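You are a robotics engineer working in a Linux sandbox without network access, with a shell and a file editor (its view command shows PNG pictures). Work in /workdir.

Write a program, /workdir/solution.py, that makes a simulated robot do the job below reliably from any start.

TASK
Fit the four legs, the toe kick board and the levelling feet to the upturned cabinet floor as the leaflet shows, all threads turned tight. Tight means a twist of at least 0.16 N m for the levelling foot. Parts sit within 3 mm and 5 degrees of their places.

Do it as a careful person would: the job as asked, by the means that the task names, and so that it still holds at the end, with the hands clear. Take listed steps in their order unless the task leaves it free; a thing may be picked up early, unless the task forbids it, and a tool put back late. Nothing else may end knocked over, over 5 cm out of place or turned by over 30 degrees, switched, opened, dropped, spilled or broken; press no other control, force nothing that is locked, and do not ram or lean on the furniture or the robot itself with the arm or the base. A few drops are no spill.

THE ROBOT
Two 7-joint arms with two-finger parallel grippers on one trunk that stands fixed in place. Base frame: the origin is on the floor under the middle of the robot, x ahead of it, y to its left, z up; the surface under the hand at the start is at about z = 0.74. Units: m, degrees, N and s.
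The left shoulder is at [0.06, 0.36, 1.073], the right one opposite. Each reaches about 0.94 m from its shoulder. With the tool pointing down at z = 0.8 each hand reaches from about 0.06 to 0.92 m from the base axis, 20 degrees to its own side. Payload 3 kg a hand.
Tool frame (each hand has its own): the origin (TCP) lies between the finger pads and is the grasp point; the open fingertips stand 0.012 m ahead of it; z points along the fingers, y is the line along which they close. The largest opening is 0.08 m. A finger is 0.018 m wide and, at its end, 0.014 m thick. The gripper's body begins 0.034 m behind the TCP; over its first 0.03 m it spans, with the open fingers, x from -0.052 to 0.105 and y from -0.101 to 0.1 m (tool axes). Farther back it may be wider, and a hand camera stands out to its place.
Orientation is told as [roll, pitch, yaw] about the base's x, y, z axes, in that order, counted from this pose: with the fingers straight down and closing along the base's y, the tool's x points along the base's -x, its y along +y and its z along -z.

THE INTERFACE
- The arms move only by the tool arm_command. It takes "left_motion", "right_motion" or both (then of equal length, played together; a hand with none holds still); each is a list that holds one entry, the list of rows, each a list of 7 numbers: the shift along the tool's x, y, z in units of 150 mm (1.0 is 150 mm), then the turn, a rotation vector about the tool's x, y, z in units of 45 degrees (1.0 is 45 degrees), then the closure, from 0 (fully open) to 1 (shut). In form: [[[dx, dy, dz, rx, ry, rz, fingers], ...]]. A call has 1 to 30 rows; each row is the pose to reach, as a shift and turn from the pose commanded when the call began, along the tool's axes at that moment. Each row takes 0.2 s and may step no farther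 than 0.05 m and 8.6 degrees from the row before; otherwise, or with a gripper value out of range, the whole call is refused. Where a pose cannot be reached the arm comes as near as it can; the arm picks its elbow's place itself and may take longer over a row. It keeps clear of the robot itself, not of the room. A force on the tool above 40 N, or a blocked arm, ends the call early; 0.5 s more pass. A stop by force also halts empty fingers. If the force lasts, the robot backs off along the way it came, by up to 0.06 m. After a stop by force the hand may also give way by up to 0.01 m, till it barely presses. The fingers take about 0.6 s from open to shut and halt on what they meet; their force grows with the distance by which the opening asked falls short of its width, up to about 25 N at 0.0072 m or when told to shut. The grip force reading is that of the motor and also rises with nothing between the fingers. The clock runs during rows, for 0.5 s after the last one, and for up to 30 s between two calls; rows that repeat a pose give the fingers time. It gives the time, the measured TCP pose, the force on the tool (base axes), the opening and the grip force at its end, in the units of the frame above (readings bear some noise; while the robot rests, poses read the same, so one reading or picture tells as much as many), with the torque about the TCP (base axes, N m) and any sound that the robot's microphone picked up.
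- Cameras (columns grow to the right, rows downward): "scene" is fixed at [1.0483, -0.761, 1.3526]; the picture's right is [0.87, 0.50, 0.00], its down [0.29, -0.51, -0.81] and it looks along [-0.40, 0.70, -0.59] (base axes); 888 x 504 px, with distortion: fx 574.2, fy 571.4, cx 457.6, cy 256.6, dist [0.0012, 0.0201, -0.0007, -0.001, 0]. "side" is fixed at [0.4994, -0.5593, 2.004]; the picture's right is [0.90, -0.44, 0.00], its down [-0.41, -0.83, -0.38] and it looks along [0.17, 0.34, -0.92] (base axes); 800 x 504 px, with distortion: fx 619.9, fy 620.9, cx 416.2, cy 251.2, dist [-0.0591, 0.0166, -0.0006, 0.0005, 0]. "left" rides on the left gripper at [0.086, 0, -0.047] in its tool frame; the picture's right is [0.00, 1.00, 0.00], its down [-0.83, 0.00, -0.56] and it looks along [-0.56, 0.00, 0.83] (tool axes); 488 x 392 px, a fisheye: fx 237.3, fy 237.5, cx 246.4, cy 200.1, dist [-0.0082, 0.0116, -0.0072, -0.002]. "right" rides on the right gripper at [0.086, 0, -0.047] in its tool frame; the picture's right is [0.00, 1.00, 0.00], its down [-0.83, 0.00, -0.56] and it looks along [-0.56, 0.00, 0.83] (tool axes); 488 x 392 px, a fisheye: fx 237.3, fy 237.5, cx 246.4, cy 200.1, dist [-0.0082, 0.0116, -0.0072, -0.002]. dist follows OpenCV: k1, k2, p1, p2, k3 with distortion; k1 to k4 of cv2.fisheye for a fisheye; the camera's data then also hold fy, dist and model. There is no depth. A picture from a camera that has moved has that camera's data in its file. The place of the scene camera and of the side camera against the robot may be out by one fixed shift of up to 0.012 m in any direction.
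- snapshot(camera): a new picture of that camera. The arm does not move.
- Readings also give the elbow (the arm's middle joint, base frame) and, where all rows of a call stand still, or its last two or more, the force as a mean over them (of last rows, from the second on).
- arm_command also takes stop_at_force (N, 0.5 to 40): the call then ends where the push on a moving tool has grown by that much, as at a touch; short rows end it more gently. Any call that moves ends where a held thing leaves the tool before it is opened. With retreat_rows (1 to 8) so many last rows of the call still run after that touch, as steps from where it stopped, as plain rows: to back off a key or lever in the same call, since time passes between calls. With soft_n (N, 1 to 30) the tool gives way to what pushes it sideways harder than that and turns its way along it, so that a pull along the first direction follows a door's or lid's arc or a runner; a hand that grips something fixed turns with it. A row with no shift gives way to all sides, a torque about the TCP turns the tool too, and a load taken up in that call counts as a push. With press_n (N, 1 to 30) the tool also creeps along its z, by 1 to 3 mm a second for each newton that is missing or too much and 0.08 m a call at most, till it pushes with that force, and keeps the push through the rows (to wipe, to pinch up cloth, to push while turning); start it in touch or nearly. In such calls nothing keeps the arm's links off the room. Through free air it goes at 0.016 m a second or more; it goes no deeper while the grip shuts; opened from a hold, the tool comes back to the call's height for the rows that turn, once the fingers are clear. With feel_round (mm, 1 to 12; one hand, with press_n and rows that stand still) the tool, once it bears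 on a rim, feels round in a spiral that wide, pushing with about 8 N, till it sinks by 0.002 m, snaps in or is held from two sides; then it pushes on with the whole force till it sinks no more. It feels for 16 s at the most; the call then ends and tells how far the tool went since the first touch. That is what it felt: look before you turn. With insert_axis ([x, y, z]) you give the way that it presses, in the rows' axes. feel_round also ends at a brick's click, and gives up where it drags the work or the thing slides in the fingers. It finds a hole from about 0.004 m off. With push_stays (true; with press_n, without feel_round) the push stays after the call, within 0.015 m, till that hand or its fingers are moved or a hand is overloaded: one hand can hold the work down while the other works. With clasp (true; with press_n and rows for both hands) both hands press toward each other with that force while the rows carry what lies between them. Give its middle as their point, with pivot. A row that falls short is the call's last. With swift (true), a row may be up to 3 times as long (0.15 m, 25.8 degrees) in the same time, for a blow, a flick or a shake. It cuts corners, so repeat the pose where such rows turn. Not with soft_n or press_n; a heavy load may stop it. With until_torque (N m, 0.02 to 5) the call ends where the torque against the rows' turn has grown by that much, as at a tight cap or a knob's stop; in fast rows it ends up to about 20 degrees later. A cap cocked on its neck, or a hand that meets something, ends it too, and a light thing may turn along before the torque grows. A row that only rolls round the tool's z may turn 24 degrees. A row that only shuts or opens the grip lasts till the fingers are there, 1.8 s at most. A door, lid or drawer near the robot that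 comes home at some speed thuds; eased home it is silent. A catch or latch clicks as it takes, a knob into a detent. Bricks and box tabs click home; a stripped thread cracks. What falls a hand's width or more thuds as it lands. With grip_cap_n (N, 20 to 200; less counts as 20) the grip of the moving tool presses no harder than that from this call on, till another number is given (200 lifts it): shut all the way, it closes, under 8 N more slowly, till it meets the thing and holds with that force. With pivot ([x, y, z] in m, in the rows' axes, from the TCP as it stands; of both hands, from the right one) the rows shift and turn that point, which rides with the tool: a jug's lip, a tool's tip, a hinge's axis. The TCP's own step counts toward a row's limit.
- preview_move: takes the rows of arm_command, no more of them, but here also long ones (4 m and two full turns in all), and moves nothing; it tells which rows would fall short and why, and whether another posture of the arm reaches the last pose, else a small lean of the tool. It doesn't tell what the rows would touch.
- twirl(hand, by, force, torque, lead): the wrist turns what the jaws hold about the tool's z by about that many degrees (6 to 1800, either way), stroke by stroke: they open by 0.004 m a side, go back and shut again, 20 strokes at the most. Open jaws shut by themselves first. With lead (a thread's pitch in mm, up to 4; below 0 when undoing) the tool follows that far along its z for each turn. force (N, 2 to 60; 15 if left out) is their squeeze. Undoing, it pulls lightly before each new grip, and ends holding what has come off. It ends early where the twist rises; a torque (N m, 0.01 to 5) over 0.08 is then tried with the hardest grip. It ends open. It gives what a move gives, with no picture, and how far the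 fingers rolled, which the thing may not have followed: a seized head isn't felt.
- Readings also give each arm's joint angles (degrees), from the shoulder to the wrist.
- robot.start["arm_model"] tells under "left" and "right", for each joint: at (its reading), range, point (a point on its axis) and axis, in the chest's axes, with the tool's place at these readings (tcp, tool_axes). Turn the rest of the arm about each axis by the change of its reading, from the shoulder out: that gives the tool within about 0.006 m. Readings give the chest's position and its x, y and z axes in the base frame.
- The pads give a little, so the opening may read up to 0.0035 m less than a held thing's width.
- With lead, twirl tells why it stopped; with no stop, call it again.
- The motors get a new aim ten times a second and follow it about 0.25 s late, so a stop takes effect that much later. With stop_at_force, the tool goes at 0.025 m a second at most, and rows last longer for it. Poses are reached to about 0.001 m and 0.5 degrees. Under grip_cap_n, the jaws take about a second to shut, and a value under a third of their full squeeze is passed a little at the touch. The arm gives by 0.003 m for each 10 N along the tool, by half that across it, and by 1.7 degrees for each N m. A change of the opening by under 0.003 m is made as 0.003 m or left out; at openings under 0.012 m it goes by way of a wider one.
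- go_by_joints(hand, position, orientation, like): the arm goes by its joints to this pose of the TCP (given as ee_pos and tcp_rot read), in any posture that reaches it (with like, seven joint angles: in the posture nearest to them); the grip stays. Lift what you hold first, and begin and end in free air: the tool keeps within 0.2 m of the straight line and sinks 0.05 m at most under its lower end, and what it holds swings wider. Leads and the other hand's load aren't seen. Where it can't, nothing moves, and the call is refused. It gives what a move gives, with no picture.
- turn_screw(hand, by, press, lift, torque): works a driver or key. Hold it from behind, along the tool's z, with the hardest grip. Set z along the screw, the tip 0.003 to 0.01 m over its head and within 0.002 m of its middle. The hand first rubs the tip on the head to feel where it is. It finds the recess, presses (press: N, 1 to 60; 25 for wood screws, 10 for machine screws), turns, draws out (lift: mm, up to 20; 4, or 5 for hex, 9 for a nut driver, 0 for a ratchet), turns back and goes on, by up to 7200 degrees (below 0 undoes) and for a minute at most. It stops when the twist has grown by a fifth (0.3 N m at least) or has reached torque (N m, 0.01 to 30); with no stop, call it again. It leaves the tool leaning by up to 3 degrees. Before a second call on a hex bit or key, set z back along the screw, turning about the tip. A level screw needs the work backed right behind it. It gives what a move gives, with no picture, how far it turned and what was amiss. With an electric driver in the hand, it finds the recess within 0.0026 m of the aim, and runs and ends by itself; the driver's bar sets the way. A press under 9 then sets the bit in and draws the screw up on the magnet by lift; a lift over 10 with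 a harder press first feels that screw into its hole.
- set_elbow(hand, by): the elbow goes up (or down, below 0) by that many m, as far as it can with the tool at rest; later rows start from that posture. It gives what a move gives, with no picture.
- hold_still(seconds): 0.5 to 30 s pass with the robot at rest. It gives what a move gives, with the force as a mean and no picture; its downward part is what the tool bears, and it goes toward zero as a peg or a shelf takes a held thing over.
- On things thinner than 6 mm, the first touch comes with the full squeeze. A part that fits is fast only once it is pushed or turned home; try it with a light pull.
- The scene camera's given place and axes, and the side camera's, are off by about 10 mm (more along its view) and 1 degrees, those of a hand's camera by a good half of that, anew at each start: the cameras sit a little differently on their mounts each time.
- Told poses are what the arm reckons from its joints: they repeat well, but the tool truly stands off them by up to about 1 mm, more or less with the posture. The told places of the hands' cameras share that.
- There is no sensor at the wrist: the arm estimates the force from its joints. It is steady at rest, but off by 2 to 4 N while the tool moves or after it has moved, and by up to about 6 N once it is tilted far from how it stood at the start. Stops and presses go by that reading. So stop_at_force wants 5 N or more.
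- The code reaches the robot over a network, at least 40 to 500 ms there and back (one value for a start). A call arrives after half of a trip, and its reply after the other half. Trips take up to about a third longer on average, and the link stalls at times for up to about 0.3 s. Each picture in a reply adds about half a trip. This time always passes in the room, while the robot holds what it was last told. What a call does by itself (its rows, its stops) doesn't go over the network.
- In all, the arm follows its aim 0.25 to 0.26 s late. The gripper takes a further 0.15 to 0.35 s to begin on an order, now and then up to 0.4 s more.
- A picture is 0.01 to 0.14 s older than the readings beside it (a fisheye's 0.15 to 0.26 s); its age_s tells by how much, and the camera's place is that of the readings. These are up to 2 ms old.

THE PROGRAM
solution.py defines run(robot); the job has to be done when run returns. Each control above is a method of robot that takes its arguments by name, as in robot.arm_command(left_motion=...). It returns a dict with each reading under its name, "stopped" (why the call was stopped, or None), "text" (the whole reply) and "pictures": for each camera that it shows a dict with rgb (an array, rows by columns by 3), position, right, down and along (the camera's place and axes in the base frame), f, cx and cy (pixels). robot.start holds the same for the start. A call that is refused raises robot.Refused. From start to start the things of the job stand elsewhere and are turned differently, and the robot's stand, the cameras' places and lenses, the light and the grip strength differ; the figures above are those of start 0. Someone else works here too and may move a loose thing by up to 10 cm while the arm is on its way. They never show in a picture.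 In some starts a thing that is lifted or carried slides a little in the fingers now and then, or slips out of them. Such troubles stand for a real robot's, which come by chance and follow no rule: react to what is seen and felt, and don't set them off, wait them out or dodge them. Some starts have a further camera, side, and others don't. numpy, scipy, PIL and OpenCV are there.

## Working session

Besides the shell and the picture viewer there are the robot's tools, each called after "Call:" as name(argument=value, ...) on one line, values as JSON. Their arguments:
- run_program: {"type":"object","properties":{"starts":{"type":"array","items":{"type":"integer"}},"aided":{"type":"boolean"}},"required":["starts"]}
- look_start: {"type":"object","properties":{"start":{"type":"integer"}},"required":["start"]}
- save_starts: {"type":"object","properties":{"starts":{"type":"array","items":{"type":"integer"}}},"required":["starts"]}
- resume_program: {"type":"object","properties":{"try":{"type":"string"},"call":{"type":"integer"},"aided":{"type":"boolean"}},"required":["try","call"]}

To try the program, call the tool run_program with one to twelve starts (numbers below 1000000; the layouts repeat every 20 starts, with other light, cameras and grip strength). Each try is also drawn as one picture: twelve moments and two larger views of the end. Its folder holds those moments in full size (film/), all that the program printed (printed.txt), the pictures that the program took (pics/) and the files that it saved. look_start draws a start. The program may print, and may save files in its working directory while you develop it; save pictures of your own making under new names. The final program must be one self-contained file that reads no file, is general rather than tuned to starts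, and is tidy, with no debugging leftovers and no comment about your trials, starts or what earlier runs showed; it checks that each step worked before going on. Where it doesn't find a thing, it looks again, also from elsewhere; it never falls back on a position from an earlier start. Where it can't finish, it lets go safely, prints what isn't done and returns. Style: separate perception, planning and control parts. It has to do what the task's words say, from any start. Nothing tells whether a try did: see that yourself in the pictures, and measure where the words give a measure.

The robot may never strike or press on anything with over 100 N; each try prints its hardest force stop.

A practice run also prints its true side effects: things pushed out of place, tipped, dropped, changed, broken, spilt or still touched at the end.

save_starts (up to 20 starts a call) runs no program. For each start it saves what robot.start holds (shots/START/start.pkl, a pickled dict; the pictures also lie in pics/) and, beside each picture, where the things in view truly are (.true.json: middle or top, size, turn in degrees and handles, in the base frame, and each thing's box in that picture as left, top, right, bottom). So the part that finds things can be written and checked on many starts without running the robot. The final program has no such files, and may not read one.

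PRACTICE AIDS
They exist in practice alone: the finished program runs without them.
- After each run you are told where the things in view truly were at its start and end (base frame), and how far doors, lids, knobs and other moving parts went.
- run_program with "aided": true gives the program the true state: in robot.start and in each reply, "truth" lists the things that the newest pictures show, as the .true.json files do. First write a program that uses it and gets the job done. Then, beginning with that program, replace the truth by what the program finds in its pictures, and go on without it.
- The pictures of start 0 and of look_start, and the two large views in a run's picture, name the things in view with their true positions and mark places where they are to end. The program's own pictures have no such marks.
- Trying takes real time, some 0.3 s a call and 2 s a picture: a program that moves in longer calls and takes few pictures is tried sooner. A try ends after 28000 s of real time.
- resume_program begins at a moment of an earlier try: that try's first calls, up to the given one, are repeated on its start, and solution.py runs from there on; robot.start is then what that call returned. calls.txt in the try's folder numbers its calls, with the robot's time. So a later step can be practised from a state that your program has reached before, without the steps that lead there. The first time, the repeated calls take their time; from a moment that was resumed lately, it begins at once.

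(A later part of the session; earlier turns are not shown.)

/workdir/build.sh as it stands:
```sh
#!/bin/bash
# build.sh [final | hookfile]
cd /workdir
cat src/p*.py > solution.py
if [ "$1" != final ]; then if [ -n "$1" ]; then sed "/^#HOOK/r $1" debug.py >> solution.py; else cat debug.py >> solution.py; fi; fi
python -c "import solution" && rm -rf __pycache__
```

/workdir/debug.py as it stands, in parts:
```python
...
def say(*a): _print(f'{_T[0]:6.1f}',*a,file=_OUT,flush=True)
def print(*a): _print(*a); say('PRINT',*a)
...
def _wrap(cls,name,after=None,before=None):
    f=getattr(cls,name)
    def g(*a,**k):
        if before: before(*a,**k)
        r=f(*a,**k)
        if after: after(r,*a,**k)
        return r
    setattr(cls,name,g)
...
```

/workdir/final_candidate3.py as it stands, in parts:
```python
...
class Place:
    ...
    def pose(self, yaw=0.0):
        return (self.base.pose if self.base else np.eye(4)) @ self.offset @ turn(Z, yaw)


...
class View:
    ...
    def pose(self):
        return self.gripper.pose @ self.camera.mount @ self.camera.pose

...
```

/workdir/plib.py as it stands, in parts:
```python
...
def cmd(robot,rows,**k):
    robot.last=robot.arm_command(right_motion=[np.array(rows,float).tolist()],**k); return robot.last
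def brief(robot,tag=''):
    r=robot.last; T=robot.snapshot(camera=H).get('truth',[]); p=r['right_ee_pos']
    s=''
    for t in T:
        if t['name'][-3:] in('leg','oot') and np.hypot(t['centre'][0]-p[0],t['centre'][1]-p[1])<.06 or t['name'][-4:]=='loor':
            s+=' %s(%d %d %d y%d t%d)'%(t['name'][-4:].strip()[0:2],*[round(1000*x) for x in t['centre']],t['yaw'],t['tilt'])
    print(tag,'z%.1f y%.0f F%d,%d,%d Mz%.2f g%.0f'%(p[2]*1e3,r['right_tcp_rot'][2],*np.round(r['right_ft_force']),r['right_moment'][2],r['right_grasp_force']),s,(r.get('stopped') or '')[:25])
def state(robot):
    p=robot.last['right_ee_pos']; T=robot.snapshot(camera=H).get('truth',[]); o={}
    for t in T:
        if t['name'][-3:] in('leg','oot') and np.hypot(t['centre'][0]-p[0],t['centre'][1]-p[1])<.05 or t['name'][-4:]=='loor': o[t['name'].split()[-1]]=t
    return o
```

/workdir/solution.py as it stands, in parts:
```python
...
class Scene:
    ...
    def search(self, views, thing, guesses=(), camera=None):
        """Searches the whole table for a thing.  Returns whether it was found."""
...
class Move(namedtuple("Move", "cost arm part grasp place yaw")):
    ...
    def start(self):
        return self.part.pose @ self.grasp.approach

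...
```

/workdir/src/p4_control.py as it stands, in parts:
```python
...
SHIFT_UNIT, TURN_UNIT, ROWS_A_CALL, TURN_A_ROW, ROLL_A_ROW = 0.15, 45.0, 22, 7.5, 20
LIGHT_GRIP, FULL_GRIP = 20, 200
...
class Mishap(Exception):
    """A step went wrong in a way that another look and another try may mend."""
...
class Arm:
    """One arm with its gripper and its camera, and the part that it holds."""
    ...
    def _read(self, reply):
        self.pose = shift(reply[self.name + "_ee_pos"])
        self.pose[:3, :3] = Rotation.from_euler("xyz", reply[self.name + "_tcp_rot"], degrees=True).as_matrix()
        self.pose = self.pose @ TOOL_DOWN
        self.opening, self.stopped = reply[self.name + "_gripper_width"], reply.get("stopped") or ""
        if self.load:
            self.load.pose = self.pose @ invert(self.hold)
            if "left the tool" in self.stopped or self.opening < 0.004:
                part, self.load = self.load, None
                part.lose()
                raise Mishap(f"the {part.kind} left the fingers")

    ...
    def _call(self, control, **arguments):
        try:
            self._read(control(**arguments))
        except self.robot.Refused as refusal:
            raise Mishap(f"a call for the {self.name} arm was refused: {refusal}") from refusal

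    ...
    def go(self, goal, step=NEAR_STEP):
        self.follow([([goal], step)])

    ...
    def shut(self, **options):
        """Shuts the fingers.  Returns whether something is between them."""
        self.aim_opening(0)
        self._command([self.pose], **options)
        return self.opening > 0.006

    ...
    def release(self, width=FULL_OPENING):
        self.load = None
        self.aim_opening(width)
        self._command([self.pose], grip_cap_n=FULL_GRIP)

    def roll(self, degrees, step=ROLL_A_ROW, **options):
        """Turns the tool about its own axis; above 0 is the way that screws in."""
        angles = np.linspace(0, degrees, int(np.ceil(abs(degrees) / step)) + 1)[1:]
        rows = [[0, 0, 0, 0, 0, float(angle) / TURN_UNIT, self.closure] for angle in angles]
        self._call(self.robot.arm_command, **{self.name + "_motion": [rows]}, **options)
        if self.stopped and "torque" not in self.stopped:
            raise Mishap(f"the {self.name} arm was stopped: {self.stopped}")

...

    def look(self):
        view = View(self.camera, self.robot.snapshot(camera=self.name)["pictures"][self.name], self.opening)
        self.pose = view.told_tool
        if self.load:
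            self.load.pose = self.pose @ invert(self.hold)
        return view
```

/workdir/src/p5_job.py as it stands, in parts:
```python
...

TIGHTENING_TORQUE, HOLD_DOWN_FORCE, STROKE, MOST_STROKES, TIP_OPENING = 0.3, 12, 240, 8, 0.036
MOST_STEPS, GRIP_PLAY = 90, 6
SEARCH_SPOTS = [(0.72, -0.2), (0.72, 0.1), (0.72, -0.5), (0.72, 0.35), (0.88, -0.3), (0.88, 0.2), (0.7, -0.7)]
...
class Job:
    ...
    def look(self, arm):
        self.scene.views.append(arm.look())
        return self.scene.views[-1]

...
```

Call:
run_program(starts=[141,142,143,144,145,146,147,148,149,150])

```text
start 141: the program ran to its end; ended at 879 s after 449 calls; force stops 0; side effects: none; picture: runs/057_start141/film.png
truly, at the start (base frame, m): cabinet floor middle [0.788, -0.225, 0.76], turned -88.0 degrees; cabinet leg middle [0.655, 0.135, 0.798], turned -90.0 degrees; cabinet leg middle [0.725, 0.135, 0.798], turned -90.0 degrees; cabinet leg middle [0.795, 0.135, 0.798], turned -90.0 degrees; cabinet leg middle [0.865, 0.135, 0.798], turned -90.0 degrees; toe kick board middle [0.76, -0.472, 0.794], turned -180.0 degrees; levelling foot middle [0.655, 0.065, 0.765], turned -90.0 degrees; levelling foot middle [0.725, 0.065, 0.765], turned -90.0 degrees; levelling foot middle [0.795, 0.065, 0.765], turned -90.0 degrees; levelling foot middle [0.865, 0.065, 0.765], turned -90.0 degrees
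truly, at the end (base frame, m): cabinet floor middle [0.706, -0.22, 0.76], turned -92.0 degrees; cabinet leg middle [0.628, -0.322, 0.808], turned -94.0 degrees; cabinet leg middle [0.778, -0.327, 0.808], turned -92.0 degrees; cabinet leg middle [0.635, -0.112, 0.808], turned -92.0 degrees; cabinet leg middle [0.785, -0.118, 0.808], turned -92.0 degrees; toe kick board middle [0.794, -0.222, 0.804], turned -92.0 degrees; levelling foot middle [0.778, -0.327, 0.848], turned -91.0 degrees; levelling foot middle [0.628, -0.322, 0.848], turned -123.0 degrees; levelling foot middle [0.635, -0.112, 0.848], turned -151.0 degrees; levelling foot middle [0.785, -0.118, 0.848], turned -57.0 degrees

start 142: the program ran to its end; ended at 887 s after 435 calls; force stops 0; side effects: none; picture: runs/057_start142/film.png
truly, at the start (base frame, m): cabinet floor middle [0.752, -0.207, 0.76], turned -85.0 degrees; cabinet leg middle [0.655, 0.135, 0.798], turned -90.0 degrees; cabinet leg middle [0.725, 0.135, 0.798], turned -90.0 degrees; cabinet leg middle [0.795, 0.135, 0.798], turned -90.0 degrees; cabinet leg middle [0.865, 0.135, 0.798], turned -90.0 degrees; toe kick board middle [0.76, -0.472, 0.794], turned -180.0 degrees; levelling foot middle [0.655, 0.065, 0.765], turned -90.0 degrees; levelling foot middle [0.725, 0.065, 0.765], turned -90.0 degrees; levelling foot middle [0.795, 0.065, 0.765], turned -90.0 degrees; levelling foot middle [0.865, 0.065, 0.765], turned -90.0 degrees
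truly, at the end (base frame, m): cabinet floor middle [0.701, -0.216, 0.76], turned -89.0 degrees; cabinet leg middle [0.627, -0.322, 0.808], turned -90.0 degrees; cabinet leg middle [0.777, -0.32, 0.808], turned -91.0 degrees; cabinet leg middle [0.625, -0.112, 0.808], turned -91.0 degrees; cabinet leg middle [0.775, -0.11, 0.808], turned -90.0 degrees; toe kick board middle [0.789, -0.215, 0.804], turned -90.0 degrees; levelling foot middle [0.627, -0.322, 0.848], turned -117.0 degrees; levelling foot middle [0.777, -0.32, 0.848], turned -119.0 degrees; levelling foot middle [0.625, -0.112, 0.848], turned -121.0 degrees; levelling foot middle [0.775, -0.11, 0.848], turned -87.0 degrees

start 143: the program ran to its end; ended at 912 s after 433 calls; force stops 0; side effects: none; picture: runs/057_start143/film.png
truly, at the start (base frame, m): cabinet floor middle [0.764, -0.153, 0.76], turned -103.0 degrees; cabinet leg middle [0.655, 0.135, 0.798], turned -90.0 degrees; cabinet leg middle [0.725, 0.135, 0.798], turned -90.0 degrees; cabinet leg middle [0.795, 0.135, 0.798], turned -90.0 degrees; cabinet leg middle [0.865, 0.135, 0.798], turned -90.0 degrees; toe kick board middle [0.76, -0.473, 0.794], turned 180.0 degrees; levelling foot middle [0.655, 0.065, 0.765], turned -90.0 degrees; levelling foot middle [0.725, 0.065, 0.765], turned -90.0 degrees; levelling foot middle [0.795, 0.065, 0.765], turned -90.0 degrees; levelling foot middle [0.865, 0.065, 0.765], turned -90.0 degrees
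truly, at the end (base frame, m): cabinet floor middle [0.695, -0.197, 0.76], turned -90.0 degrees; cabinet leg middle [0.769, -0.303, 0.808], turned -92.0 degrees; cabinet leg middle [0.619, -0.302, 0.808], turned -91.0 degrees; cabinet leg middle [0.62, -0.092, 0.808], turned -90.0 degrees; cabinet leg middle [0.77, -0.092, 0.808], turned -91.0 degrees; toe kick board middle [0.782, -0.197, 0.804], turned -90.0 degrees; levelling foot middle [0.769, -0.303, 0.848], turned -122.0 degrees; levelling foot middle [0.619, -0.302, 0.848], turned -121.0 degrees; levelling foot middle [0.62, -0.092, 0.848], turned -118.0 degrees; levelling foot middle [0.77, -0.092, 0.848], turned -121.0 degrees

start 144: the program ran to its end; ended at 913 s after 444 calls; force stops 0; side effects: none; picture: runs/057_start144/film.png
truly, at the start (base frame, m): cabinet floor middle [0.82, -0.198, 0.76], turned -79.0 degrees; cabinet leg middle [0.655, 0.135, 0.798], turned -90.0 degrees; cabinet leg middle [0.725, 0.135, 0.798], turned -90.0 degrees; cabinet leg middle [0.795, 0.135, 0.798], turned -90.0 degrees; cabinet leg middle [0.865, 0.135, 0.798], turned -90.0 degrees; toe kick board middle [0.76, -0.472, 0.794], turned -180.0 degrees; levelling foot middle [0.655, 0.065, 0.765], turned -90.0 degrees; levelling foot middle [0.725, 0.065, 0.765], turned -90.0 degrees; levelling foot middle [0.795, 0.065, 0.765], turned -90.0 degrees; levelling foot middle [0.865, 0.065, 0.765], turned -90.0 degrees
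truly, at the end (base frame, m): cabinet floor middle [0.698, -0.205, 0.76], turned -91.0 degrees; cabinet leg middle [0.621, -0.309, 0.808], turned -91.0 degrees; cabinet leg middle [0.771, -0.311, 0.808], turned -92.0 degrees; cabinet leg middle [0.624, -0.099, 0.808], turned -92.0 degrees; cabinet leg middle [0.774, -0.101, 0.808], turned -93.0 degrees; toe kick board middle [0.785, -0.206, 0.804], turned -91.0 degrees; levelling foot middle [0.771, -0.311, 0.848], turned -91.0 degrees; levelling foot middle [0.621, -0.309, 0.848], turned -91.0 degrees; levelling foot middle [0.624, -0.099, 0.848], turned -93.0 degrees; levelling foot middle [0.774, -0.101, 0.848], turned -93.0 degrees

start 145: the program ran to its end; ended at 866 s after 426 calls; force stops 0; side effects: none; picture: runs/057_start145/film.png
truly, at the start (base frame, m): cabinet floor middle [0.728, -0.186, 0.76], turned -84.0 degrees; cabinet leg middle [0.655, 0.135, 0.798], turned -90.0 degrees; cabinet leg middle [0.725, 0.135, 0.798], turned -90.0 degrees; cabinet leg middle [0.795, 0.135, 0.798], turned -90.0 degrees; cabinet leg middle [0.865, 0.135, 0.798], turned -90.0 degrees; toe kick board middle [0.76, -0.473, 0.794], turned 180.0 degrees; levelling foot middle [0.655, 0.065, 0.765], turned -90.0 degrees; levelling foot middle [0.725, 0.065, 0.765], turned -90.0 degrees; levelling foot middle [0.795, 0.065, 0.765], turned -90.0 degrees; levelling foot middle [0.865, 0.065, 0.765], turned -90.0 degrees
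truly, at the end (base frame, m): cabinet floor middle [0.695, -0.202, 0.76], turned -90.0 degrees; cabinet leg middle [0.77, -0.307, 0.808], turned -91.0 degrees; cabinet leg middle [0.62, -0.307, 0.808], turned -91.0 degrees; cabinet leg middle [0.62, -0.097, 0.808], turned -91.0 degrees; cabinet leg middle [0.77, -0.097, 0.808], turned -91.0 degrees; toe kick board middle [0.783, -0.202, 0.804], turned -90.0 degrees; levelling foot middle [0.77, -0.307, 0.848], turned -121.0 degrees; levelling foot middle [0.62, -0.307, 0.848], turned -91.0 degrees; levelling foot middle [0.62, -0.097, 0.848], turned -123.0 degrees; levelling foot middle [0.77, -0.097, 0.848], turned -92.0 degrees

start 146: the program ran to its end; ended at 799 s after 429 calls; force stops 0; side effects: none; picture: runs/057_start146/film.png
truly, at the start (base frame, m): cabinet floor middle [0.746, -0.179, 0.76], turned -87.0 degrees; cabinet leg middle [0.655, 0.135, 0.798], turned -90.0 degrees; cabinet leg middle [0.725, 0.135, 0.798], turned -90.0 degrees; cabinet leg middle [0.795, 0.135, 0.798], turned -90.0 degrees; cabinet leg middle [0.865, 0.135, 0.798], turned -90.0 degrees; toe kick board middle [0.76, -0.473, 0.794], turned 180.0 degrees; levelling foot middle [0.655, 0.065, 0.765], turned -90.0 degrees; levelling foot middle [0.725, 0.065, 0.765], turned -90.0 degrees; levelling foot middle [0.795, 0.065, 0.765], turned -90.0 degrees; levelling foot middle [0.865, 0.065, 0.765], turned -90.0 degrees
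truly, at the end (base frame, m): cabinet floor middle [0.696, -0.203, 0.76], turned -90.0 degrees; cabinet leg middle [0.77, -0.309, 0.808], turned -91.0 degrees; cabinet leg middle [0.621, -0.308, 0.808], turned -91.0 degrees; cabinet leg middle [0.622, -0.098, 0.808], turned -91.0 degrees; cabinet leg middle [0.772, -0.099, 0.808], turned -92.0 degrees; toe kick board middle [0.783, -0.204, 0.804], turned -90.0 degrees; levelling foot middle [0.77, -0.309, 0.848], turned -121.0 degrees; levelling foot middle [0.621, -0.308, 0.848], turned -117.0 degrees; levelling foot middle [0.622, -0.098, 0.848], turned -148.0 degrees; levelling foot middle [0.772, -0.099, 0.848], turned -85.0 degrees

start 147: the program ran to its end; ended at 793 s after 428 calls; force stops 0; side effects: none; picture: runs/057_start147/film.png
truly, at the start (base frame, m): cabinet floor middle [0.768, -0.173, 0.76], turned -87.0 degrees; cabinet leg middle [0.655, 0.135, 0.798], turned -90.0 degrees; cabinet leg middle [0.725, 0.135, 0.798], turned -90.0 degrees; cabinet leg middle [0.795, 0.135, 0.798], turned -90.0 degrees; cabinet leg middle [0.865, 0.135, 0.798], turned -90.0 degrees; toe kick board middle [0.76, -0.473, 0.794], turned 180.0 degrees; levelling foot middle [0.655, 0.065, 0.765], turned -90.0 degrees; levelling foot middle [0.725, 0.065, 0.765], turned -90.0 degrees; levelling foot middle [0.795, 0.065, 0.765], turned -90.0 degrees; levelling foot middle [0.865, 0.065, 0.765], turned -90.0 degrees
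truly, at the end (base frame, m): cabinet floor middle [0.699, -0.206, 0.76], turned -90.0 degrees; cabinet leg middle [0.774, -0.31, 0.808], turned -90.0 degrees; cabinet leg middle [0.624, -0.311, 0.808], turned -91.0 degrees; cabinet leg middle [0.624, -0.1, 0.808], turned -91.0 degrees; cabinet leg middle [0.774, -0.1, 0.808], turned -92.0 degrees; toe kick board middle [0.787, -0.205, 0.804], turned -90.0 degrees; levelling foot middle [0.624, -0.311, 0.848], turned -120.0 degrees; levelling foot middle [0.774, -0.31, 0.848], turned -120.0 degrees; levelling foot middle [0.624, -0.1, 0.848], turned -117.0 degrees; levelling foot middle [0.774, -0.1, 0.848], turned -123.0 degrees

start 148: the program ran to its end; ended at 981 s after 474 calls; force stops 0; side effects: none; picture: runs/057_start148/film.png
truly, at the start (base frame, m): cabinet floor middle [0.813, -0.205, 0.76], turned -101.0 degrees; cabinet leg middle [0.655, 0.135, 0.798], turned -90.0 degrees; cabinet leg middle [0.725, 0.135, 0.798], turned -90.0 degrees; cabinet leg middle [0.795, 0.135, 0.798], turned -90.0 degrees; cabinet leg middle [0.865, 0.135, 0.798], turned -90.0 degrees; toe kick board middle [0.76, -0.473, 0.794], turned 180.0 degrees; levelling foot middle [0.655, 0.065, 0.765], turned -90.0 degrees; levelling foot middle [0.725, 0.065, 0.765], turned -90.0 degrees; levelling foot middle [0.795, 0.065, 0.765], turned -90.0 degrees; levelling foot middle [0.865, 0.065, 0.765], turned -90.0 degrees
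truly, at the end (base frame, m): cabinet floor middle [0.703, -0.213, 0.76], turned -94.0 degrees; cabinet leg middle [0.621, -0.313, 0.808], turned -95.0 degrees; cabinet leg middle [0.771, -0.322, 0.808], turned -95.0 degrees; cabinet leg middle [0.634, -0.103, 0.808], turned -94.0 degrees; cabinet leg middle [0.784, -0.112, 0.808], turned -95.0 degrees; toe kick board middle [0.79, -0.218, 0.804], turned -93.0 degrees; levelling foot middle [0.771, -0.322, 0.848], turned -120.0 degrees; levelling foot middle [0.621, -0.313, 0.848], turned -124.0 degrees; levelling foot middle [0.634, -0.103, 0.848], turned -95.0 degrees; levelling foot middle [0.784, -0.112, 0.848], turned -95.0 degrees
Trying again: the floor is not where it was

start 149: the program ran to its end; ended at 855 s after 443 calls; force stops 0; side effects: none; picture: runs/057_start149/film.png
truly, at the start (base frame, m): cabinet floor middle [0.751, -0.239, 0.76], turned -76.0 degrees; cabinet leg middle [0.655, 0.135, 0.798], turned -90.0 degrees; cabinet leg middle [0.725, 0.135, 0.798], turned -90.0 degrees; cabinet leg middle [0.795, 0.135, 0.798], turned -90.0 degrees; cabinet leg middle [0.865, 0.135, 0.798], turned -90.0 degrees; toe kick board middle [0.76, -0.473, 0.794], turned 180.0 degrees; levelling foot middle [0.655, 0.065, 0.765], turned -90.0 degrees; levelling foot middle [0.725, 0.065, 0.765], turned -90.0 degrees; levelling foot middle [0.795, 0.065, 0.765], turned -90.0 degrees; levelling foot middle [0.865, 0.065, 0.765], turned -90.0 degrees
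truly, at the end (base frame, m): cabinet floor middle [0.696, -0.213, 0.76], turned -90.0 degrees; cabinet leg middle [0.622, -0.319, 0.808], turned -90.0 degrees; cabinet leg middle [0.772, -0.318, 0.808], turned -92.0 degrees; cabinet leg middle [0.62, -0.109, 0.808], turned -90.0 degrees; cabinet leg middle [0.77, -0.108, 0.808], turned -90.0 degrees; toe kick board middle [0.784, -0.213, 0.804], turned -90.0 degrees; levelling foot middle [0.622, -0.319, 0.848], turned -119.0 degrees; levelling foot middle [0.772, -0.318, 0.848], turned -122.0 degrees; levelling foot middle [0.62, -0.109, 0.848], turned -119.0 degrees; levelling foot middle [0.77, -0.108, 0.848], turned -120.0 degrees
Trying again: the foot left the fingers

start 150: the program ran to its end; ended at 987 s after 458 calls; force stops 0; side effects: none; picture: runs/057_start150/film.png
truly, at the start (base frame, m): cabinet floor middle [0.786, -0.174, 0.76], turned -63.0 degrees; cabinet leg middle [0.655, 0.135, 0.798], turned -90.0 degrees; cabinet leg middle [0.725, 0.135, 0.798], turned -90.0 degrees; cabinet leg middle [0.795, 0.135, 0.798], turned -90.0 degrees; cabinet leg middle [0.865, 0.135, 0.798], turned -90.0 degrees; toe kick board middle [0.76, -0.473, 0.794], turned 180.0 degrees; levelling foot middle [0.655, 0.065, 0.765], turned -90.0 degrees; levelling foot middle [0.725, 0.065, 0.765], turned -90.0 degrees; levelling foot middle [0.795, 0.065, 0.765], turned -90.0 degrees; levelling foot middle [0.865, 0.065, 0.765], turned -90.0 degrees
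truly, at the end (base frame, m): cabinet floor middle [0.7, -0.209, 0.76], turned -90.0 degrees; cabinet leg middle [0.625, -0.314, 0.808], turned -91.0 degrees; cabinet leg middle [0.776, -0.313, 0.808], turned -90.0 degrees; cabinet leg middle [0.625, -0.103, 0.808], turned -91.0 degrees; cabinet leg middle [0.775, -0.103, 0.808], turned -92.0 degrees; toe kick board middle [0.788, -0.208, 0.804], turned -90.0 degrees; levelling foot middle [0.625, -0.314, 0.848], turned -120.0 degrees; levelling foot middle [0.776, -0.313, 0.848], turned -120.0 degrees; levelling foot middle [0.625, -0.103, 0.848], turned -121.0 degrees; levelling foot middle [0.775, -0.103, 0.848], turned -92.0 degrees
```

```bash
cd /workdir; cat plib.py; ls runs/057_start146; tail -32 runs/057_start146/calls.txt | tr '\n' ';'; echo; ls runs/047_start134; cat runs/047_start134/printed.txt | head -40 | cut -c1-200
```

```text
import numpy as np
H='right'
def truth(robot,sel=lambda c:True):
    T=robot.snapshot(camera=H).get('truth',[])
    p=robot.last['right_ee_pos']
    return [(t['name'][-4:],t['centre'],t['yaw'],t['tilt']) for t in T if t['name'][-3:] in('leg','oot') and np.hypot(t['centre'][0]-p[0],t['centre'][1]-p[1])<.06]
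def show(robot,r,tag='',T=True):
    robot.last=r
    print(tag,r['t'],r['right_ee_pos'],r['right_tcp_rot'],'F',r['right_ft_force'],'Mz',r['right_moment'][2],'w',r['right_gripper_width'],r['right_grasp_force'],r.get('stopped') or '',r.get('fingers rolled'),r.get('heard') or '',truth(robot) if T else '')
from scipy.spatial.transform import Rotation
TD=np.diag([-1.,1,-1])
def pose(r): return np.array(r['right_ee_pos']),Rotation.from_euler('xyz',r['right_tcp_rot'],degrees=True).as_matrix()@TD
def goto(robot,p,yaw,c,**k):
    p0,R0=pose(robot.last); R1=Rotation.from_euler('z',yaw,degrees=True).as_matrix()@TD
    rv=Rotation.from_matrix(R0.T@R1).as_rotvec(degrees=True); d=R0.T@(np.array(p)-p0)
    n=int(max(np.linalg.norm(rv)/7.5,np.linalg.norm(d)/.01))+1
    rows=[[*(d*s/.15),*(rv*s/45),c] for s in list(np.arange(1,n+1)/n)+[1,1]]
    robot.last=robot.arm_command(right_motion=[np.array(rows).tolist()],**k); return robot.last
def cmd(robot,rows,**k):
    robot.last=robot.arm_command(right_motion=[np.array(rows,float).tolist()],**k); return robot.last
def brief(robot,tag=''):
    r=robot.last; T=robot.snapshot(camera=H).get('truth',[]); p=r['right_ee_pos']
    s=''
    for t in T:
        if t['name'][-3:] in('leg','oot') and np.hypot(t['centre'][0]-p[0],t['centre'][1]-p[1])<.06 or t['name'][-4:]=='loor':
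            s+=' %s(%d %d %d y%d t%d)'%(t['name'][-4:].strip()[0:2],*[round(1000*x) for x in t['centre']],t['yaw'],t['tilt'])
    print(tag,'z%.1f y%.0f F%d,%d,%d Mz%.2f g%.0f'%(p[2]*1e3,r['right_tcp_rot'][2],*np.round(r['right_ft_force']),r['right_moment'][2],r['right_grasp_force']),s,(r.get('stopped') or '')[:25])
def state(robot):
    p=robot.last['right_ee_pos']; T=robot.snapshot(camera=H).get('truth',[]); o={}
    for t in T:
        if t['name'][-3:] in('leg','oot') and np.hypot(t['centre'][0]-p[0],t['centre'][1]-p[1])<.05 or t['name'][-4:]=='loor': o[t['name'].split()[-1]]=t
    return o
calls.txt
film
film.png
pics
printed.txt
solution.py
398 736.6 s arm_command;399 738.0 s arm_command;400 741.0 s arm_command;401 742.3 s arm_command;402 743.7 s arm_command;403 747.1 s arm_command;404 748.5 s arm_command;405 751.5 s arm_command;406 752.9 s arm_command;407 754.3 s arm_command;408 757.7 s arm_command;409 759.1 s arm_command;410 762.0 s arm_command;411 763.4 s arm_command;412 764.9 s arm_command;413 767.1 s arm_command;414 768.3 s arm_command;415 769.5 s arm_command;416 770.8 s arm_command;417 772.4 s arm_command;418 775.8 s arm_command;419 779.0 s arm_command;420 779.0 s snapshot;421 783.3 s arm_command;422 783.5 s snapshot;423 787.3 s arm_command;424 787.3 s snapshot;425 789.8 s arm_command;426 789.8 s snapshot;427 794.2 s arm_command;428 794.3 s snapshot;429 799.2 s arm_command;
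calls.txt
film
film.png
pics
printed.txt
solution.py
shut z866.0 y30 F2,0,0 Mz-0.05 g19  lo(695 -214 760 y-90 t0) le(621 -319 808 y-91 t0) fo(621 -319 848 y-76 t0) 
32 z865.9 y-2 F2,2,0 Mz0.12 g19  lo(695 -214 760 y-90 t0) le(621 -319 808 y-92 t0) fo(621 -319 848 y-107 t0) 
0 z865.9 y-10 F1,2,0 Mz0.18 g19  lo(695 -214 760 y-90 t0) le(621 -319 808 y-92 t0) fo(621 -319 848 y-115 t0) 
1 z866.0 y-17 F1,2,1 Mz0.43 g19  lo(695 -214 760 y-90 t0) le(621 -319 808 y-92 t0) fo(621 -319 848 y-122 t0) 
2 z866.5 y-25 F1,2,1 Mz0.54 g17  lo(695 -214 760 y-90 t0) le(621 -319 808 y-92 t0) fo(621 -319 848 y-122 t0) 
3 z867.2 y-33 F2,3,0 Mz0.42 g19  lo(695 -214 760 y-90 t0) le(621 -319 808 y-92 t0) fo(621 -319 848 y-122 t0) 
4 z867.7 y-41 F4,1,0 Mz0.43 g17  lo(695 -214 760 y-90 t0) le(621 -319 808 y-92 t0) fo(621 -319 848 y-122 t0) 
5 z868.0 y-49 F0,3,4 Mz0.48 g18  lo(695 -214 760 y-90 t0) le(621 -319 808 y-92 t0) fo(621 -319 848 y-122 t0) 
6 z867.9 y-57 F1,0,4 Mz0.45 g17  lo(695 -214 760 y-90 t0) le(621 -319 808 y-92 t0) fo(621 -319 848 y-122 t0) 
7 z867.7 y-65 F0,0,5 Mz0.52 g18  lo(695 -214 760 y-90 t0) le(621 -319 808 y-92 t0) fo(621 -319 848 y-122 t0) 
open z867.7 y-65 F1,1,1 Mz-0.11 g0  lo(695 -214 760 y-90 t0) le(621 -319 808 y-92 t0) fo(621 -319 848 y-122 t0) 
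shut z865.1 y29 F1,0,0 Mz0.02 g39  lo(695 -214 760 y-90 t0) le(621 -319 808 y-92 t0) fo(621 -319 848 y-122 t0) 
0 z865.1 y24 F1,3,0 Mz0.51 g39  lo(704 -220 760 y-94 t0) le(621 -319 808 y-97 t0) fo(621 -319 848 y-127 t0) 
1 z865.1 y18 F0,1,0 Mz0.78 g39  lo(710 -226 760 y-98 t0) le(621 -319 808 y-100 t0) fo(621 -319 848 y-130 t0) 
2 z865.1 y12 F0,2,1 Mz0.77 g39  lo(718 -234 760 y-103 t0) le(621 -319 808 y-106 t0) fo(621 -319 848 y-136 t0) 
3 z865.2 y7 F0,1,0 Mz0.97 g39  lo(718 -234 760 y-103 t0) le(621 -319 808 y-106 t0) fo(621 -319 848 y-136 t0) 
4 z865.3 y0 F0,1,1 Mz1.04 g39  lo(718 -234 760 y-103 t0) le(621 -319 808 y-106 t0) fo(621 -319 848 y-136 t0) 
5 z865.1 y-6 F0,3,1 Mz0.75 g39  lo(721 -239 760 y-106 t0) le(620 -319 808 y-109 t0) fo(620 -319 848 y-139 t0) 
6 z865.5 y-12 F-1,-1,1 Mz0.69 g38  lo(726 -248 760 y-110 t0) le(619 -320 808 y-113 t0) fo(619 -320 848 y-143 t0) 
7 z865.5 y-18 F-1,1,1 Mz0.66 g39  lo(732 -256 760 y-115 t0) le(619 -319 808 y-118 t0) fo(619 -319 848 y-148 t0) 
open z864.6 y-19 F0,1,1 Mz-0.10 g0  lo(732 -256 760 y-115 t0) le(619 -319 808 y-118 t0) fo(619 -319 848 y-148 t0) 
```

```bash
cd /workdir && cat plib.py > solution.py && cat >> solution.py <<'EOF'
def run(robot):
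    robot.last=robot.start
    print(robot.start.get('stopped'),robot.start['right_gripper_width'])
    brief(robot,'at')
    for i in range(9):
        cmd(robot,[[0,0,0,0,0,2/45,1]]*2); brief(robot,str(i))
EOF
```

```text
(no output)
```

Call:
resume_program(try="057_start146", call=414, aided=true)

```text
start 146: the program ran to its end; ended at 778 s after 19 calls; force stops 0; side effects: cl foot4 is still touched; picture: runs/058_start146/film.png
truly, at the start (base frame, m): cabinet floor middle [0.746, -0.179, 0.76], turned -87.0 degrees; cabinet leg middle [0.655, 0.135, 0.798], turned -90.0 degrees; cabinet leg middle [0.725, 0.135, 0.798], turned -90.0 degrees; cabinet leg middle [0.795, 0.135, 0.798], turned -90.0 degrees; cabinet leg middle [0.865, 0.135, 0.798], turned -90.0 degrees; toe kick board middle [0.76, -0.473, 0.794], turned 180.0 degrees; levelling foot middle [0.655, 0.065, 0.765], turned -90.0 degrees; levelling foot middle [0.725, 0.065, 0.765], turned -90.0 degrees; levelling foot middle [0.795, 0.065, 0.765], turned -90.0 degrees; levelling foot middle [0.865, 0.065, 0.765], turned -90.0 degrees
truly, at the end (base frame, m): cabinet floor middle [0.696, -0.203, 0.76], turned -90.0 degrees; cabinet leg middle [0.77, -0.309, 0.808], turned -91.0 degrees; cabinet leg middle [0.621, -0.308, 0.808], turned -91.0 degrees; cabinet leg middle [0.622, -0.098, 0.808], turned -91.0 degrees; cabinet leg middle [0.772, -0.099, 0.808], turned -94.0 degrees; toe kick board middle [0.783, -0.204, 0.804], turned -90.0 degrees; levelling foot middle [0.77, -0.309, 0.848], turned -121.0 degrees; levelling foot middle [0.621, -0.308, 0.848], turned -117.0 degrees; levelling foot middle [0.622, -0.098, 0.848], turned -148.0 degrees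; levelling foot middle [0.772, -0.099, 0.848], turned -94.0 degrees; leaflet middle [1.106, -0.231, 0.873], turned -94.0 degrees
stopped in row 4 (right hand): the torque grew by the amount asked; the commanded pose is now the measured one 0.0484
at z867.1 y179 F0,2,-1 Mz-0.10 g20  lo(696 -203 760 y-90 t0) le(772 -99 808 y-92 t0) fo(772 -99 848 y-85 t0) stopped in row 4 (right h
0 z867.1 y178 F-1,2,-2 Mz0.12 g21  lo(696 -203 760 y-90 t0) le(772 -99 808 y-93 t0) fo(772 -99 848 y-87 t0) 
1 z867.0 y176 F0,1,-1 Mz0.14 g20  lo(696 -203 760 y-90 t0) le(772 -99 808 y-93 t0) fo(772 -99 848 y-89 t0) 
2 z867.0 y174 F-1,1,-1 Mz0.18 g20  lo(696 -203 760 y-90 t0) le(772 -99 808 y-93 t0) fo(772 -99 848 y-91 t0) 
3 z867.0 y172 F-1,2,-1 Mz0.18 g21  lo(696 -203 760 y-90 t0) le(772 -99 808 y-93 t0) fo(772 -99 848 y-93 t0) 
4 z867.0 y170 F-2,1,1 Mz0.31 g20  lo(696 -203 760 y-90 t0) le(772 -99 808 y-93 t0) fo(772 -99 848 y-93 t0) 
5 z867.1 y168 F-2,0,0 Mz0.34 g19  lo(696 -203 760 y-90 t0) le(772 -99 808 y-93 t0) fo(772 -99 848 y-93 t0) 
6 z867.2 y166 F-2,-1,0 Mz0.47 g20  lo(696 -203 760 y-90 t0) le(772 -99 808 y-93 t0) fo(772 -99 848 y-94 t0) 
7 z867.3 y164 F-1,0,0 Mz0.57 g20  lo(696 -203 760 y-90 t0) le(772 -99 808 y-94 t0) fo(772 -99 848 y-94 t0) 
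8 z867.3 y163 F0,2,1 Mz0.64 g21  lo(696 -203 760 y-90 t0) le(772 -99 808 y-94 t0) fo(772 -99 848 y-94 t0)
```

```bash
cd /workdir; cat plib.py > solution.py && cat >> solution.py <<'EOF'
def rel(robot):
    o=state(robot); return (o['foot']['yaw']-o['leg']['yaw'])
def seq(robot,tag,n,deg,c,T=True,**k):
    out=[]
    for i in range(n):
        r=cmd(robot,[[0,0,0,0,0,deg/45,c]],**k); out.append(('%d:'%rel(robot) if T else '')+'%.2f'%r['right_moment'][2])
    print(tag,' '.join(out))
def run(robot):
    robot.last=robot.start
    seq(robot,'open',1,0,.08,0); seq(robot,'free-',4,-4,.08,0); seq(robot,'free+',5,4,.08,0); seq(robot,'rest',2,0,.08,0)
    seq(robot,'shut',1,0,1,grip_cap_n=20); seq(robot,'undo',8,-8,1); seq(robot,'do',24,4,1); seq(robot,'open',2,0,.08,0); seq(robot,'free+',3,4,.08,0); brief(robot)
EOF
```

```text
(no output)
```

Call:
resume_program(try="057_start146", call=414, aided=true)

```text
start 146: the program ran to its end; ended at 812 s after 84 calls; force stops 0; side effects: none; picture: runs/059_start146/film.png
truly, at the start (base frame, m): cabinet floor middle [0.746, -0.179, 0.76], turned -87.0 degrees; cabinet leg middle [0.655, 0.135, 0.798], turned -90.0 degrees; cabinet leg middle [0.725, 0.135, 0.798], turned -90.0 degrees; cabinet leg middle [0.795, 0.135, 0.798], turned -90.0 degrees; cabinet leg middle [0.865, 0.135, 0.798], turned -90.0 degrees; toe kick board middle [0.76, -0.473, 0.794], turned 180.0 degrees; levelling foot middle [0.655, 0.065, 0.765], turned -90.0 degrees; levelling foot middle [0.725, 0.065, 0.765], turned -90.0 degrees; levelling foot middle [0.795, 0.065, 0.765], turned -90.0 degrees; levelling foot middle [0.865, 0.065, 0.765], turned -90.0 degrees
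truly, at the end (base frame, m): cabinet floor middle [0.696, -0.203, 0.76], turned -90.0 degrees; cabinet leg middle [0.77, -0.309, 0.808], turned -91.0 degrees; cabinet leg middle [0.621, -0.308, 0.808], turned -91.0 degrees; cabinet leg middle [0.622, -0.098, 0.808], turned -91.0 degrees; cabinet leg middle [0.772, -0.099, 0.808], turned -92.0 degrees; toe kick board middle [0.783, -0.204, 0.804], turned -90.0 degrees; levelling foot middle [0.77, -0.309, 0.848], turned -121.0 degrees; levelling foot middle [0.621, -0.308, 0.848], turned -117.0 degrees; levelling foot middle [0.622, -0.098, 0.848], turned -148.0 degrees; levelling foot middle [0.772, -0.099, 0.848], turned -92.0 degrees; leaflet middle [1.106, -0.231, 0.873], turned -94.0 degrees
open -0.09
free- -0.13 -0.09 -0.10 -0.09
free+ -0.15 -0.16 -0.15 -0.10 -0.06
rest -0.06 -0.06
shut 7:-0.06
undo 10:-0.28 18:-0.22 27:-0.15 35:-0.12 43:-0.15 50:-0.15 58:-0.16 67:-0.16
do 66:-0.12 63:-0.11 59:-0.15 55:-0.14 51:-0.12 47:-0.10 43:-0.14 39:-0.09 36:-0.10 31:-0.04 28:-0.04 24:-0.07 20:0.05 16:0.03 12:0.08 8:0.14 4:0.18 0:0.20 0:0.63 -1:0.50 0:0.41 0:0.33 0:0.53 0:0.69
open -0.01 -0.01
free+ -0.01 -0.03 -0.05
 z867.3 y131 F-2,2,-2 Mz-0.05 g0  lo(696 -203 760 y-90 t0) le(772 -99 808 y-92 t0) fo(772 -99 848 y-92 t0)
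```

```bash
cd /workdir && python - <<'EOF'
p='src/p4_control.py'; s=open(p).read()
old=s[s.index('    def roll(self, degrees'):s.index('    def look(self):')]
new='''    def roll(self, degrees, **options):
        """Turns the tool about its own axis; above 0 is the way that screws in."""
        angles = np.linspace(0, degrees, int(np.ceil(abs(degrees) / ROLL_A_ROW)) + 1)[1:]
        rows = [[0, 0, 0, 0, 0, float(angle) / TURN_UNIT, self.closure] for angle in angles]
        self._call(self.robot.arm_command, **{self.name + "_motion": [rows]}, **options)
        if self.stopped:
            raise Mishap(f"the {self.name} arm was stopped: {self.stopped}")

    def meets_twist(self, torque):
        """Grips lightly, turns by small steps and lets go.  Returns whether the twist rose by a torque.

        The twist is read between the steps, since the reading is steady only at rest.
        """
        width = self.opening
        if not self.shut(grip_cap_n=LIGHT_GRIP):
            raise Mishap("there was nothing between the fingers to turn")
        enough = self.twist + torque
        for _ in range(10):
            self.roll(4)
            if self.twist > enough:
                break
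        met = self.twist > enough
        self.release(width)
        return met

'''
s=s.replace(old,new)
s=s.replace('''        self.opening, self.stopped = reply[self.name + "_gripper_width"], reply.get("stopped") or ""
''','''        self.opening, self.stopped = reply[self.name + "_gripper_width"], reply.get("stopped") or ""
        self.twist = -self.pose[:3, 2] @ reply[self.name + "_moment"]
''')
open(p,'w').write(s)
p='src/p5_job.py'; s=open(p).read()
s=s.replace("TIGHTENING_TORQUE, HOLD_DOWN_FORCE, STROKE, MOST_STROKES, TIP_OPENING = 0.3, 12, 240, 8, 0.036\n",
"TIGHTENING_TORQUE = 0.38  # the 0.16 N m that are asked for, with a wide margin for the error of the reading\nHOLD_DOWN_FORCE, STROKE, MOST_STROKES, TIP_OPENING = 12, 240, 8, 0.036\n")
open(p,'w').write(s)
EOF
cat > h_tw.py <<'EOF'
_roll=Arm.roll
def _r(arm,d,**k):
    _roll(arm,d,**k)
    if d==4: say('  TW %.2f'%arm.twist)
Arm.roll=_r
_wrap(Arm,'shut',lambda r,a,**k:k and say('  TW base %.2f'%a.twist))
EOF
./build.sh h_tw.py
```

```text
(no output)
```

Call:
run_program(starts=[146,148,141])

```text
start 146: the program ran to its end; ended at 843 s after 454 calls; force stops 0; side effects: none; picture: runs/060_start146/film.png
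truly, at the start (base frame, m): cabinet floor middle [0.746, -0.179, 0.76], turned -87.0 degrees; cabinet leg middle [0.655, 0.135, 0.798], turned -90.0 degrees; cabinet leg middle [0.725, 0.135, 0.798], turned -90.0 degrees; cabinet leg middle [0.795, 0.135, 0.798], turned -90.0 degrees; cabinet leg middle [0.865, 0.135, 0.798], turned -90.0 degrees; toe kick board middle [0.76, -0.473, 0.794], turned 180.0 degrees; levelling foot middle [0.655, 0.065, 0.765], turned -90.0 degrees; levelling foot middle [0.725, 0.065, 0.765], turned -90.0 degrees; levelling foot middle [0.795, 0.065, 0.765], turned -90.0 degrees; levelling foot middle [0.865, 0.065, 0.765], turned -90.0 degrees
truly, at the end (base frame, m): cabinet floor middle [0.699, -0.207, 0.76], turned -92.0 degrees; cabinet leg middle [0.621, -0.309, 0.808], turned -94.0 degrees; cabinet leg middle [0.771, -0.314, 0.808], turned -94.0 degrees; cabinet leg middle [0.627, -0.1, 0.808], turned -94.0 degrees; cabinet leg middle [0.777, -0.104, 0.808], turned -94.0 degrees; toe kick board middle [0.787, -0.209, 0.804], turned -92.0 degrees; levelling foot middle [0.771, -0.314, 0.848], turned -93.0 degrees; levelling foot middle [0.621, -0.309, 0.848], turned -124.0 degrees; levelling foot middle [0.627, -0.1, 0.848], turned -124.0 degrees; levelling foot middle [0.777, -0.104, 0.848], turned -94.0 degrees
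Trying again: the floor is not where it was

start 148: the program ran to its end; ended at 944 s after 463 calls; force stops 0; side effects: none; picture: runs/060_start148/film.png
truly, at the start (base frame, m): cabinet floor middle [0.813, -0.205, 0.76], turned -101.0 degrees; cabinet leg middle [0.655, 0.135, 0.798], turned -90.0 degrees; cabinet leg middle [0.725, 0.135, 0.798], turned -90.0 degrees; cabinet leg middle [0.795, 0.135, 0.798], turned -90.0 degrees; cabinet leg middle [0.865, 0.135, 0.798], turned -90.0 degrees; toe kick board middle [0.76, -0.473, 0.794], turned 180.0 degrees; levelling foot middle [0.655, 0.065, 0.765], turned -90.0 degrees; levelling foot middle [0.725, 0.065, 0.765], turned -90.0 degrees; levelling foot middle [0.795, 0.065, 0.765], turned -90.0 degrees; levelling foot middle [0.865, 0.065, 0.765], turned -90.0 degrees
truly, at the end (base frame, m): cabinet floor middle [0.704, -0.213, 0.76], turned -94.0 degrees; cabinet leg middle [0.621, -0.312, 0.808], turned -96.0 degrees; cabinet leg middle [0.771, -0.323, 0.808], turned -94.0 degrees; cabinet leg middle [0.637, -0.102, 0.808], turned -96.0 degrees; cabinet leg middle [0.786, -0.113, 0.808], turned -96.0 degrees; toe kick board middle [0.791, -0.219, 0.804], turned -94.0 degrees; levelling foot middle [0.771, -0.323, 0.848], turned -124.0 degrees; levelling foot middle [0.621, -0.312, 0.848], turned -126.0 degrees; levelling foot middle [0.637, -0.102, 0.848], turned -96.0 degrees; levelling foot middle [0.786, -0.113, 0.848], turned -97.0 degrees

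start 141: the program ran to its end; ended at 890 s after 461 calls; force stops 0; side effects: none; picture: runs/060_start141/film.png
truly, at the start (base frame, m): cabinet floor middle [0.788, -0.225, 0.76], turned -88.0 degrees; cabinet leg middle [0.655, 0.135, 0.798], turned -90.0 degrees; cabinet leg middle [0.725, 0.135, 0.798], turned -90.0 degrees; cabinet leg middle [0.795, 0.135, 0.798], turned -90.0 degrees; cabinet leg middle [0.865, 0.135, 0.798], turned -90.0 degrees; toe kick board middle [0.76, -0.472, 0.794], turned -180.0 degrees; levelling foot middle [0.655, 0.065, 0.765], turned -90.0 degrees; levelling foot middle [0.725, 0.065, 0.765], turned -90.0 degrees; levelling foot middle [0.795, 0.065, 0.765], turned -90.0 degrees; levelling foot middle [0.865, 0.065, 0.765], turned -90.0 degrees
truly, at the end (base frame, m): cabinet floor middle [0.707, -0.219, 0.76], turned -92.0 degrees; cabinet leg middle [0.628, -0.322, 0.808], turned -93.0 degrees; cabinet leg middle [0.778, -0.327, 0.808], turned -94.0 degrees; cabinet leg middle [0.635, -0.112, 0.808], turned -94.0 degrees; cabinet leg middle [0.785, -0.117, 0.808], turned -94.0 degrees; toe kick board middle [0.795, -0.222, 0.804], turned -92.0 degrees; levelling foot middle [0.778, -0.327, 0.848], turned -124.0 degrees; levelling foot middle [0.628, -0.322, 0.848], turned -93.0 degrees; levelling foot middle [0.635, -0.112, 0.848], turned -154.0 degrees; levelling foot middle [0.785, -0.117, 0.848], turned -95.0 degrees
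```

```bash
cd /workdir; for s in 146 148 141; do echo == $s; grep -E "TW|TIGHTEN|PRINT" runs/060_start$s/out.txt | awk '{ if ($2=="TIGHTEN") printf "\n"; else if ($3=="base") printf " | base %s:",$4; else if ($2=="TW") printf " %s",$3; else printf " [%s]",$0 }'; echo; done; grep -E "refit floor|PRINT|TIGHTEN" runs/060_start146/out.txt | sed 's/  */ /g; s/\[ /[/g' | cut -c1-110 | awk 'NR<=4 || /False|PRINT|TIGHTEN/ || $1>480' | head -40
```

```text
== 146
 [ 131.0 PRINT Trying again: the floor is not where it was]
 | base -0.06: 0.17 0.19 0.51
 | base -0.06: 0.15 0.18 0.33
 | base -0.12: 0.09 0.12 0.21 0.13 0.44
 | base -0.06: 0.53
== 148

 | base -0.03: 0.27 0.23 0.41
 | base -0.11: 0.08 0.14 0.37
 | base 0.04: 0.32 0.43
 | base -0.02: 0.15 0.13 0.06 0.37
== 141

 | base 0.08: 0.28 0.54
 | base -0.01: 0.19 0.27 0.57
 | base -0.00: 0.33 0.45
 | base 0.05: 0.27 0.27 0.49
 81.3 v11 refit floor True q0.95/1 [743.7 -179. 760.5] y-87.1 t0.1
 105.8 v15 refit floor True q0.97/1 [748.7 -179.2 760.1] y-87.0 t0.0
 118.8 v16 refit floor True q0.96/1 [746.5 -179. 760.3] y-87.1 t0.0
 131.0 v17 refit floor False q0.17/2 [695. -203. 760.1] y-90.2 t0.3
 131.0 PRINT Trying again: the floor is not where it was
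 482.8 v82 refit floor True q0.96/1 [698.8 -206.4 760.2] y-92.1 t0.0
 484.5 v83 refit floor True q0.96/1 [698.7 -206.4 760.2] y-92.1 t0.0
 492.4 v85 refit floor True q0.97/1 [698.8 -206.5 760.1] y-92.1 t0.0
 492.4 TIGHTEN
 502.1 v86 refit floor True q0.98/1 [700.1 -206.7 760. ] y-92.0 t0.1
 580.0 v87 refit floor True q0.98/1 [700.2 -206.6 760.1] y-92.0 t0.0
 580.0 TIGHTEN
 582.7 v88 refit floor True q0.97/1 [700.1 -208.2 760.5] y-92.1 t0.0
 660.5 v89 refit floor True q0.97/1 [700.1 -207.8 760. ] y-92.0 t0.0
 660.5 TIGHTEN
 663.7 v90 refit floor True q0.96/1 [698.4 -207.7 760.3] y-91.9 t0.0
 743.4 v91 refit floor True q0.98/1 [698.5 -207.8 760.2] y-92.0 t0.0
 743.4 TIGHTEN
 746.1 v92 refit floor True q0.97/1 [698.8 -206.7 760.3] y-92.0 t0.0
 822.9 v93 refit floor True q0.98/1 [698.9 -206.6 760.1] y-92.0 t0.0
 838.0 v97 refit floor True q0.92/1 [699.9 -207.9 759.8] y-92.1 t0.1
```

```bash
cd /workdir && ./build.sh final && python - <<'EOF'
import ast,re,collections
src=open('solution.py').read(); t=ast.parse(src)
words=collections.Counter(re.findall(r'[A-Za-z_]\w*',src))
names=set()
for n in ast.walk(t):
    if isinstance(n,(ast.FunctionDef,ast.ClassDef)): names.add(n.name)
    if isinstance(n,ast.Name) and isinstance(n.ctx,ast.Store): names.add(n.id)
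    if isinstance(n,ast.Attribute) and isinstance(n.ctx,ast.Store): names.add(n.attr)
    if isinstance(n,ast.arg): names.add(n.arg)
    if isinstance(n,ast.alias): names.add(n.asname or n.name)
print('used once:',[n for n in names if words[n]<2])
print('long lines',[i+1 for i,l in enumerate(src.split('\n')) if len(l)>120], len(src.split('\n')))
print([l for l in src.split('\n') if re.search(r'open\(|start \d|trial \d|run \d|pickle|truth|harness',l)])
EOF
cp solution.py final_candidate4.py; grep -n "#" solution.py | grep -v "====\|----" | cut -c1-150
```

```text
used once: ['run']
long lines [] 2037
[]
17:# Geometry and the shapes of the things
84:# A solid is a box or an upright cylinder in its thing's frame.
113:# Origins: the floor's and the rack's at the middle of the top face, a leg's at its shoulder,
114:# a foot's under its disc, the board's in the middle of its plate, the holder's on the table.
115:# An opening is a dark skin on the face that it is in.
137:# Swung out about its upper edge, the board gets its lower edge past the flanges of the sockets.
231:# Perception
234:# Colours against the table top's, as logarithms: brightness, red over blue, green over both.
235:# Each has its usual value and the range of its brightness from shade to gloss.
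476:    # Where the table is expected, something unknown may show instead.
487:    # A colourless thing that is about as light as the table shows by its lack of green alone.
503:# How many pixels from an expected edge the real one is looked for, round by round.
724:SEEN, FOUND, WELL_SEEN, CLEARLY_SEEN = 0.5, 0.62, 0.7, 0.8  # shares of the expected edges that show
726:SPIN_DOUBT = 6  # degrees by which one picture may be wrong about the turn of a spigot
818:        if quality < CLEARLY_SEEN:  # wide windows may have caught the edges of something else
944:# Planning
949:LANE = 0.7  # how far ahead a part is both well in from the table's edge and well within reach
1091:# The approach is where the fingers shut; the hold is where the tool then is against the part.
1124:# A grasp on a ring is good enough for turning the board over on the table.
1169:AWKWARD = 3.2  # the cost from which on a move is better made in two
1170:TWISTS = (0, 5, -5, 10, -10)  # degrees by which a spigot that jams is tried
1172:# How a part may be laid on the table: by how much it is tipped over when it is let go, how high
1173:# above the table that is, and by how much it is tipped over when it has settled.
1393:# Control
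1398:# How far the tool goes in a row.
1561:# The job
1564:TIGHTENING_TORQUE = 0.38  # the 0.16 N m that are asked for, with a wide margin for the error of the reading
1602:            self.passed.clear()  # its fall may have knocked a leg askew
1853:        if there and distance(start, goal) < 0.03:  # turned on the spot, the floor lags behind the fingers
```

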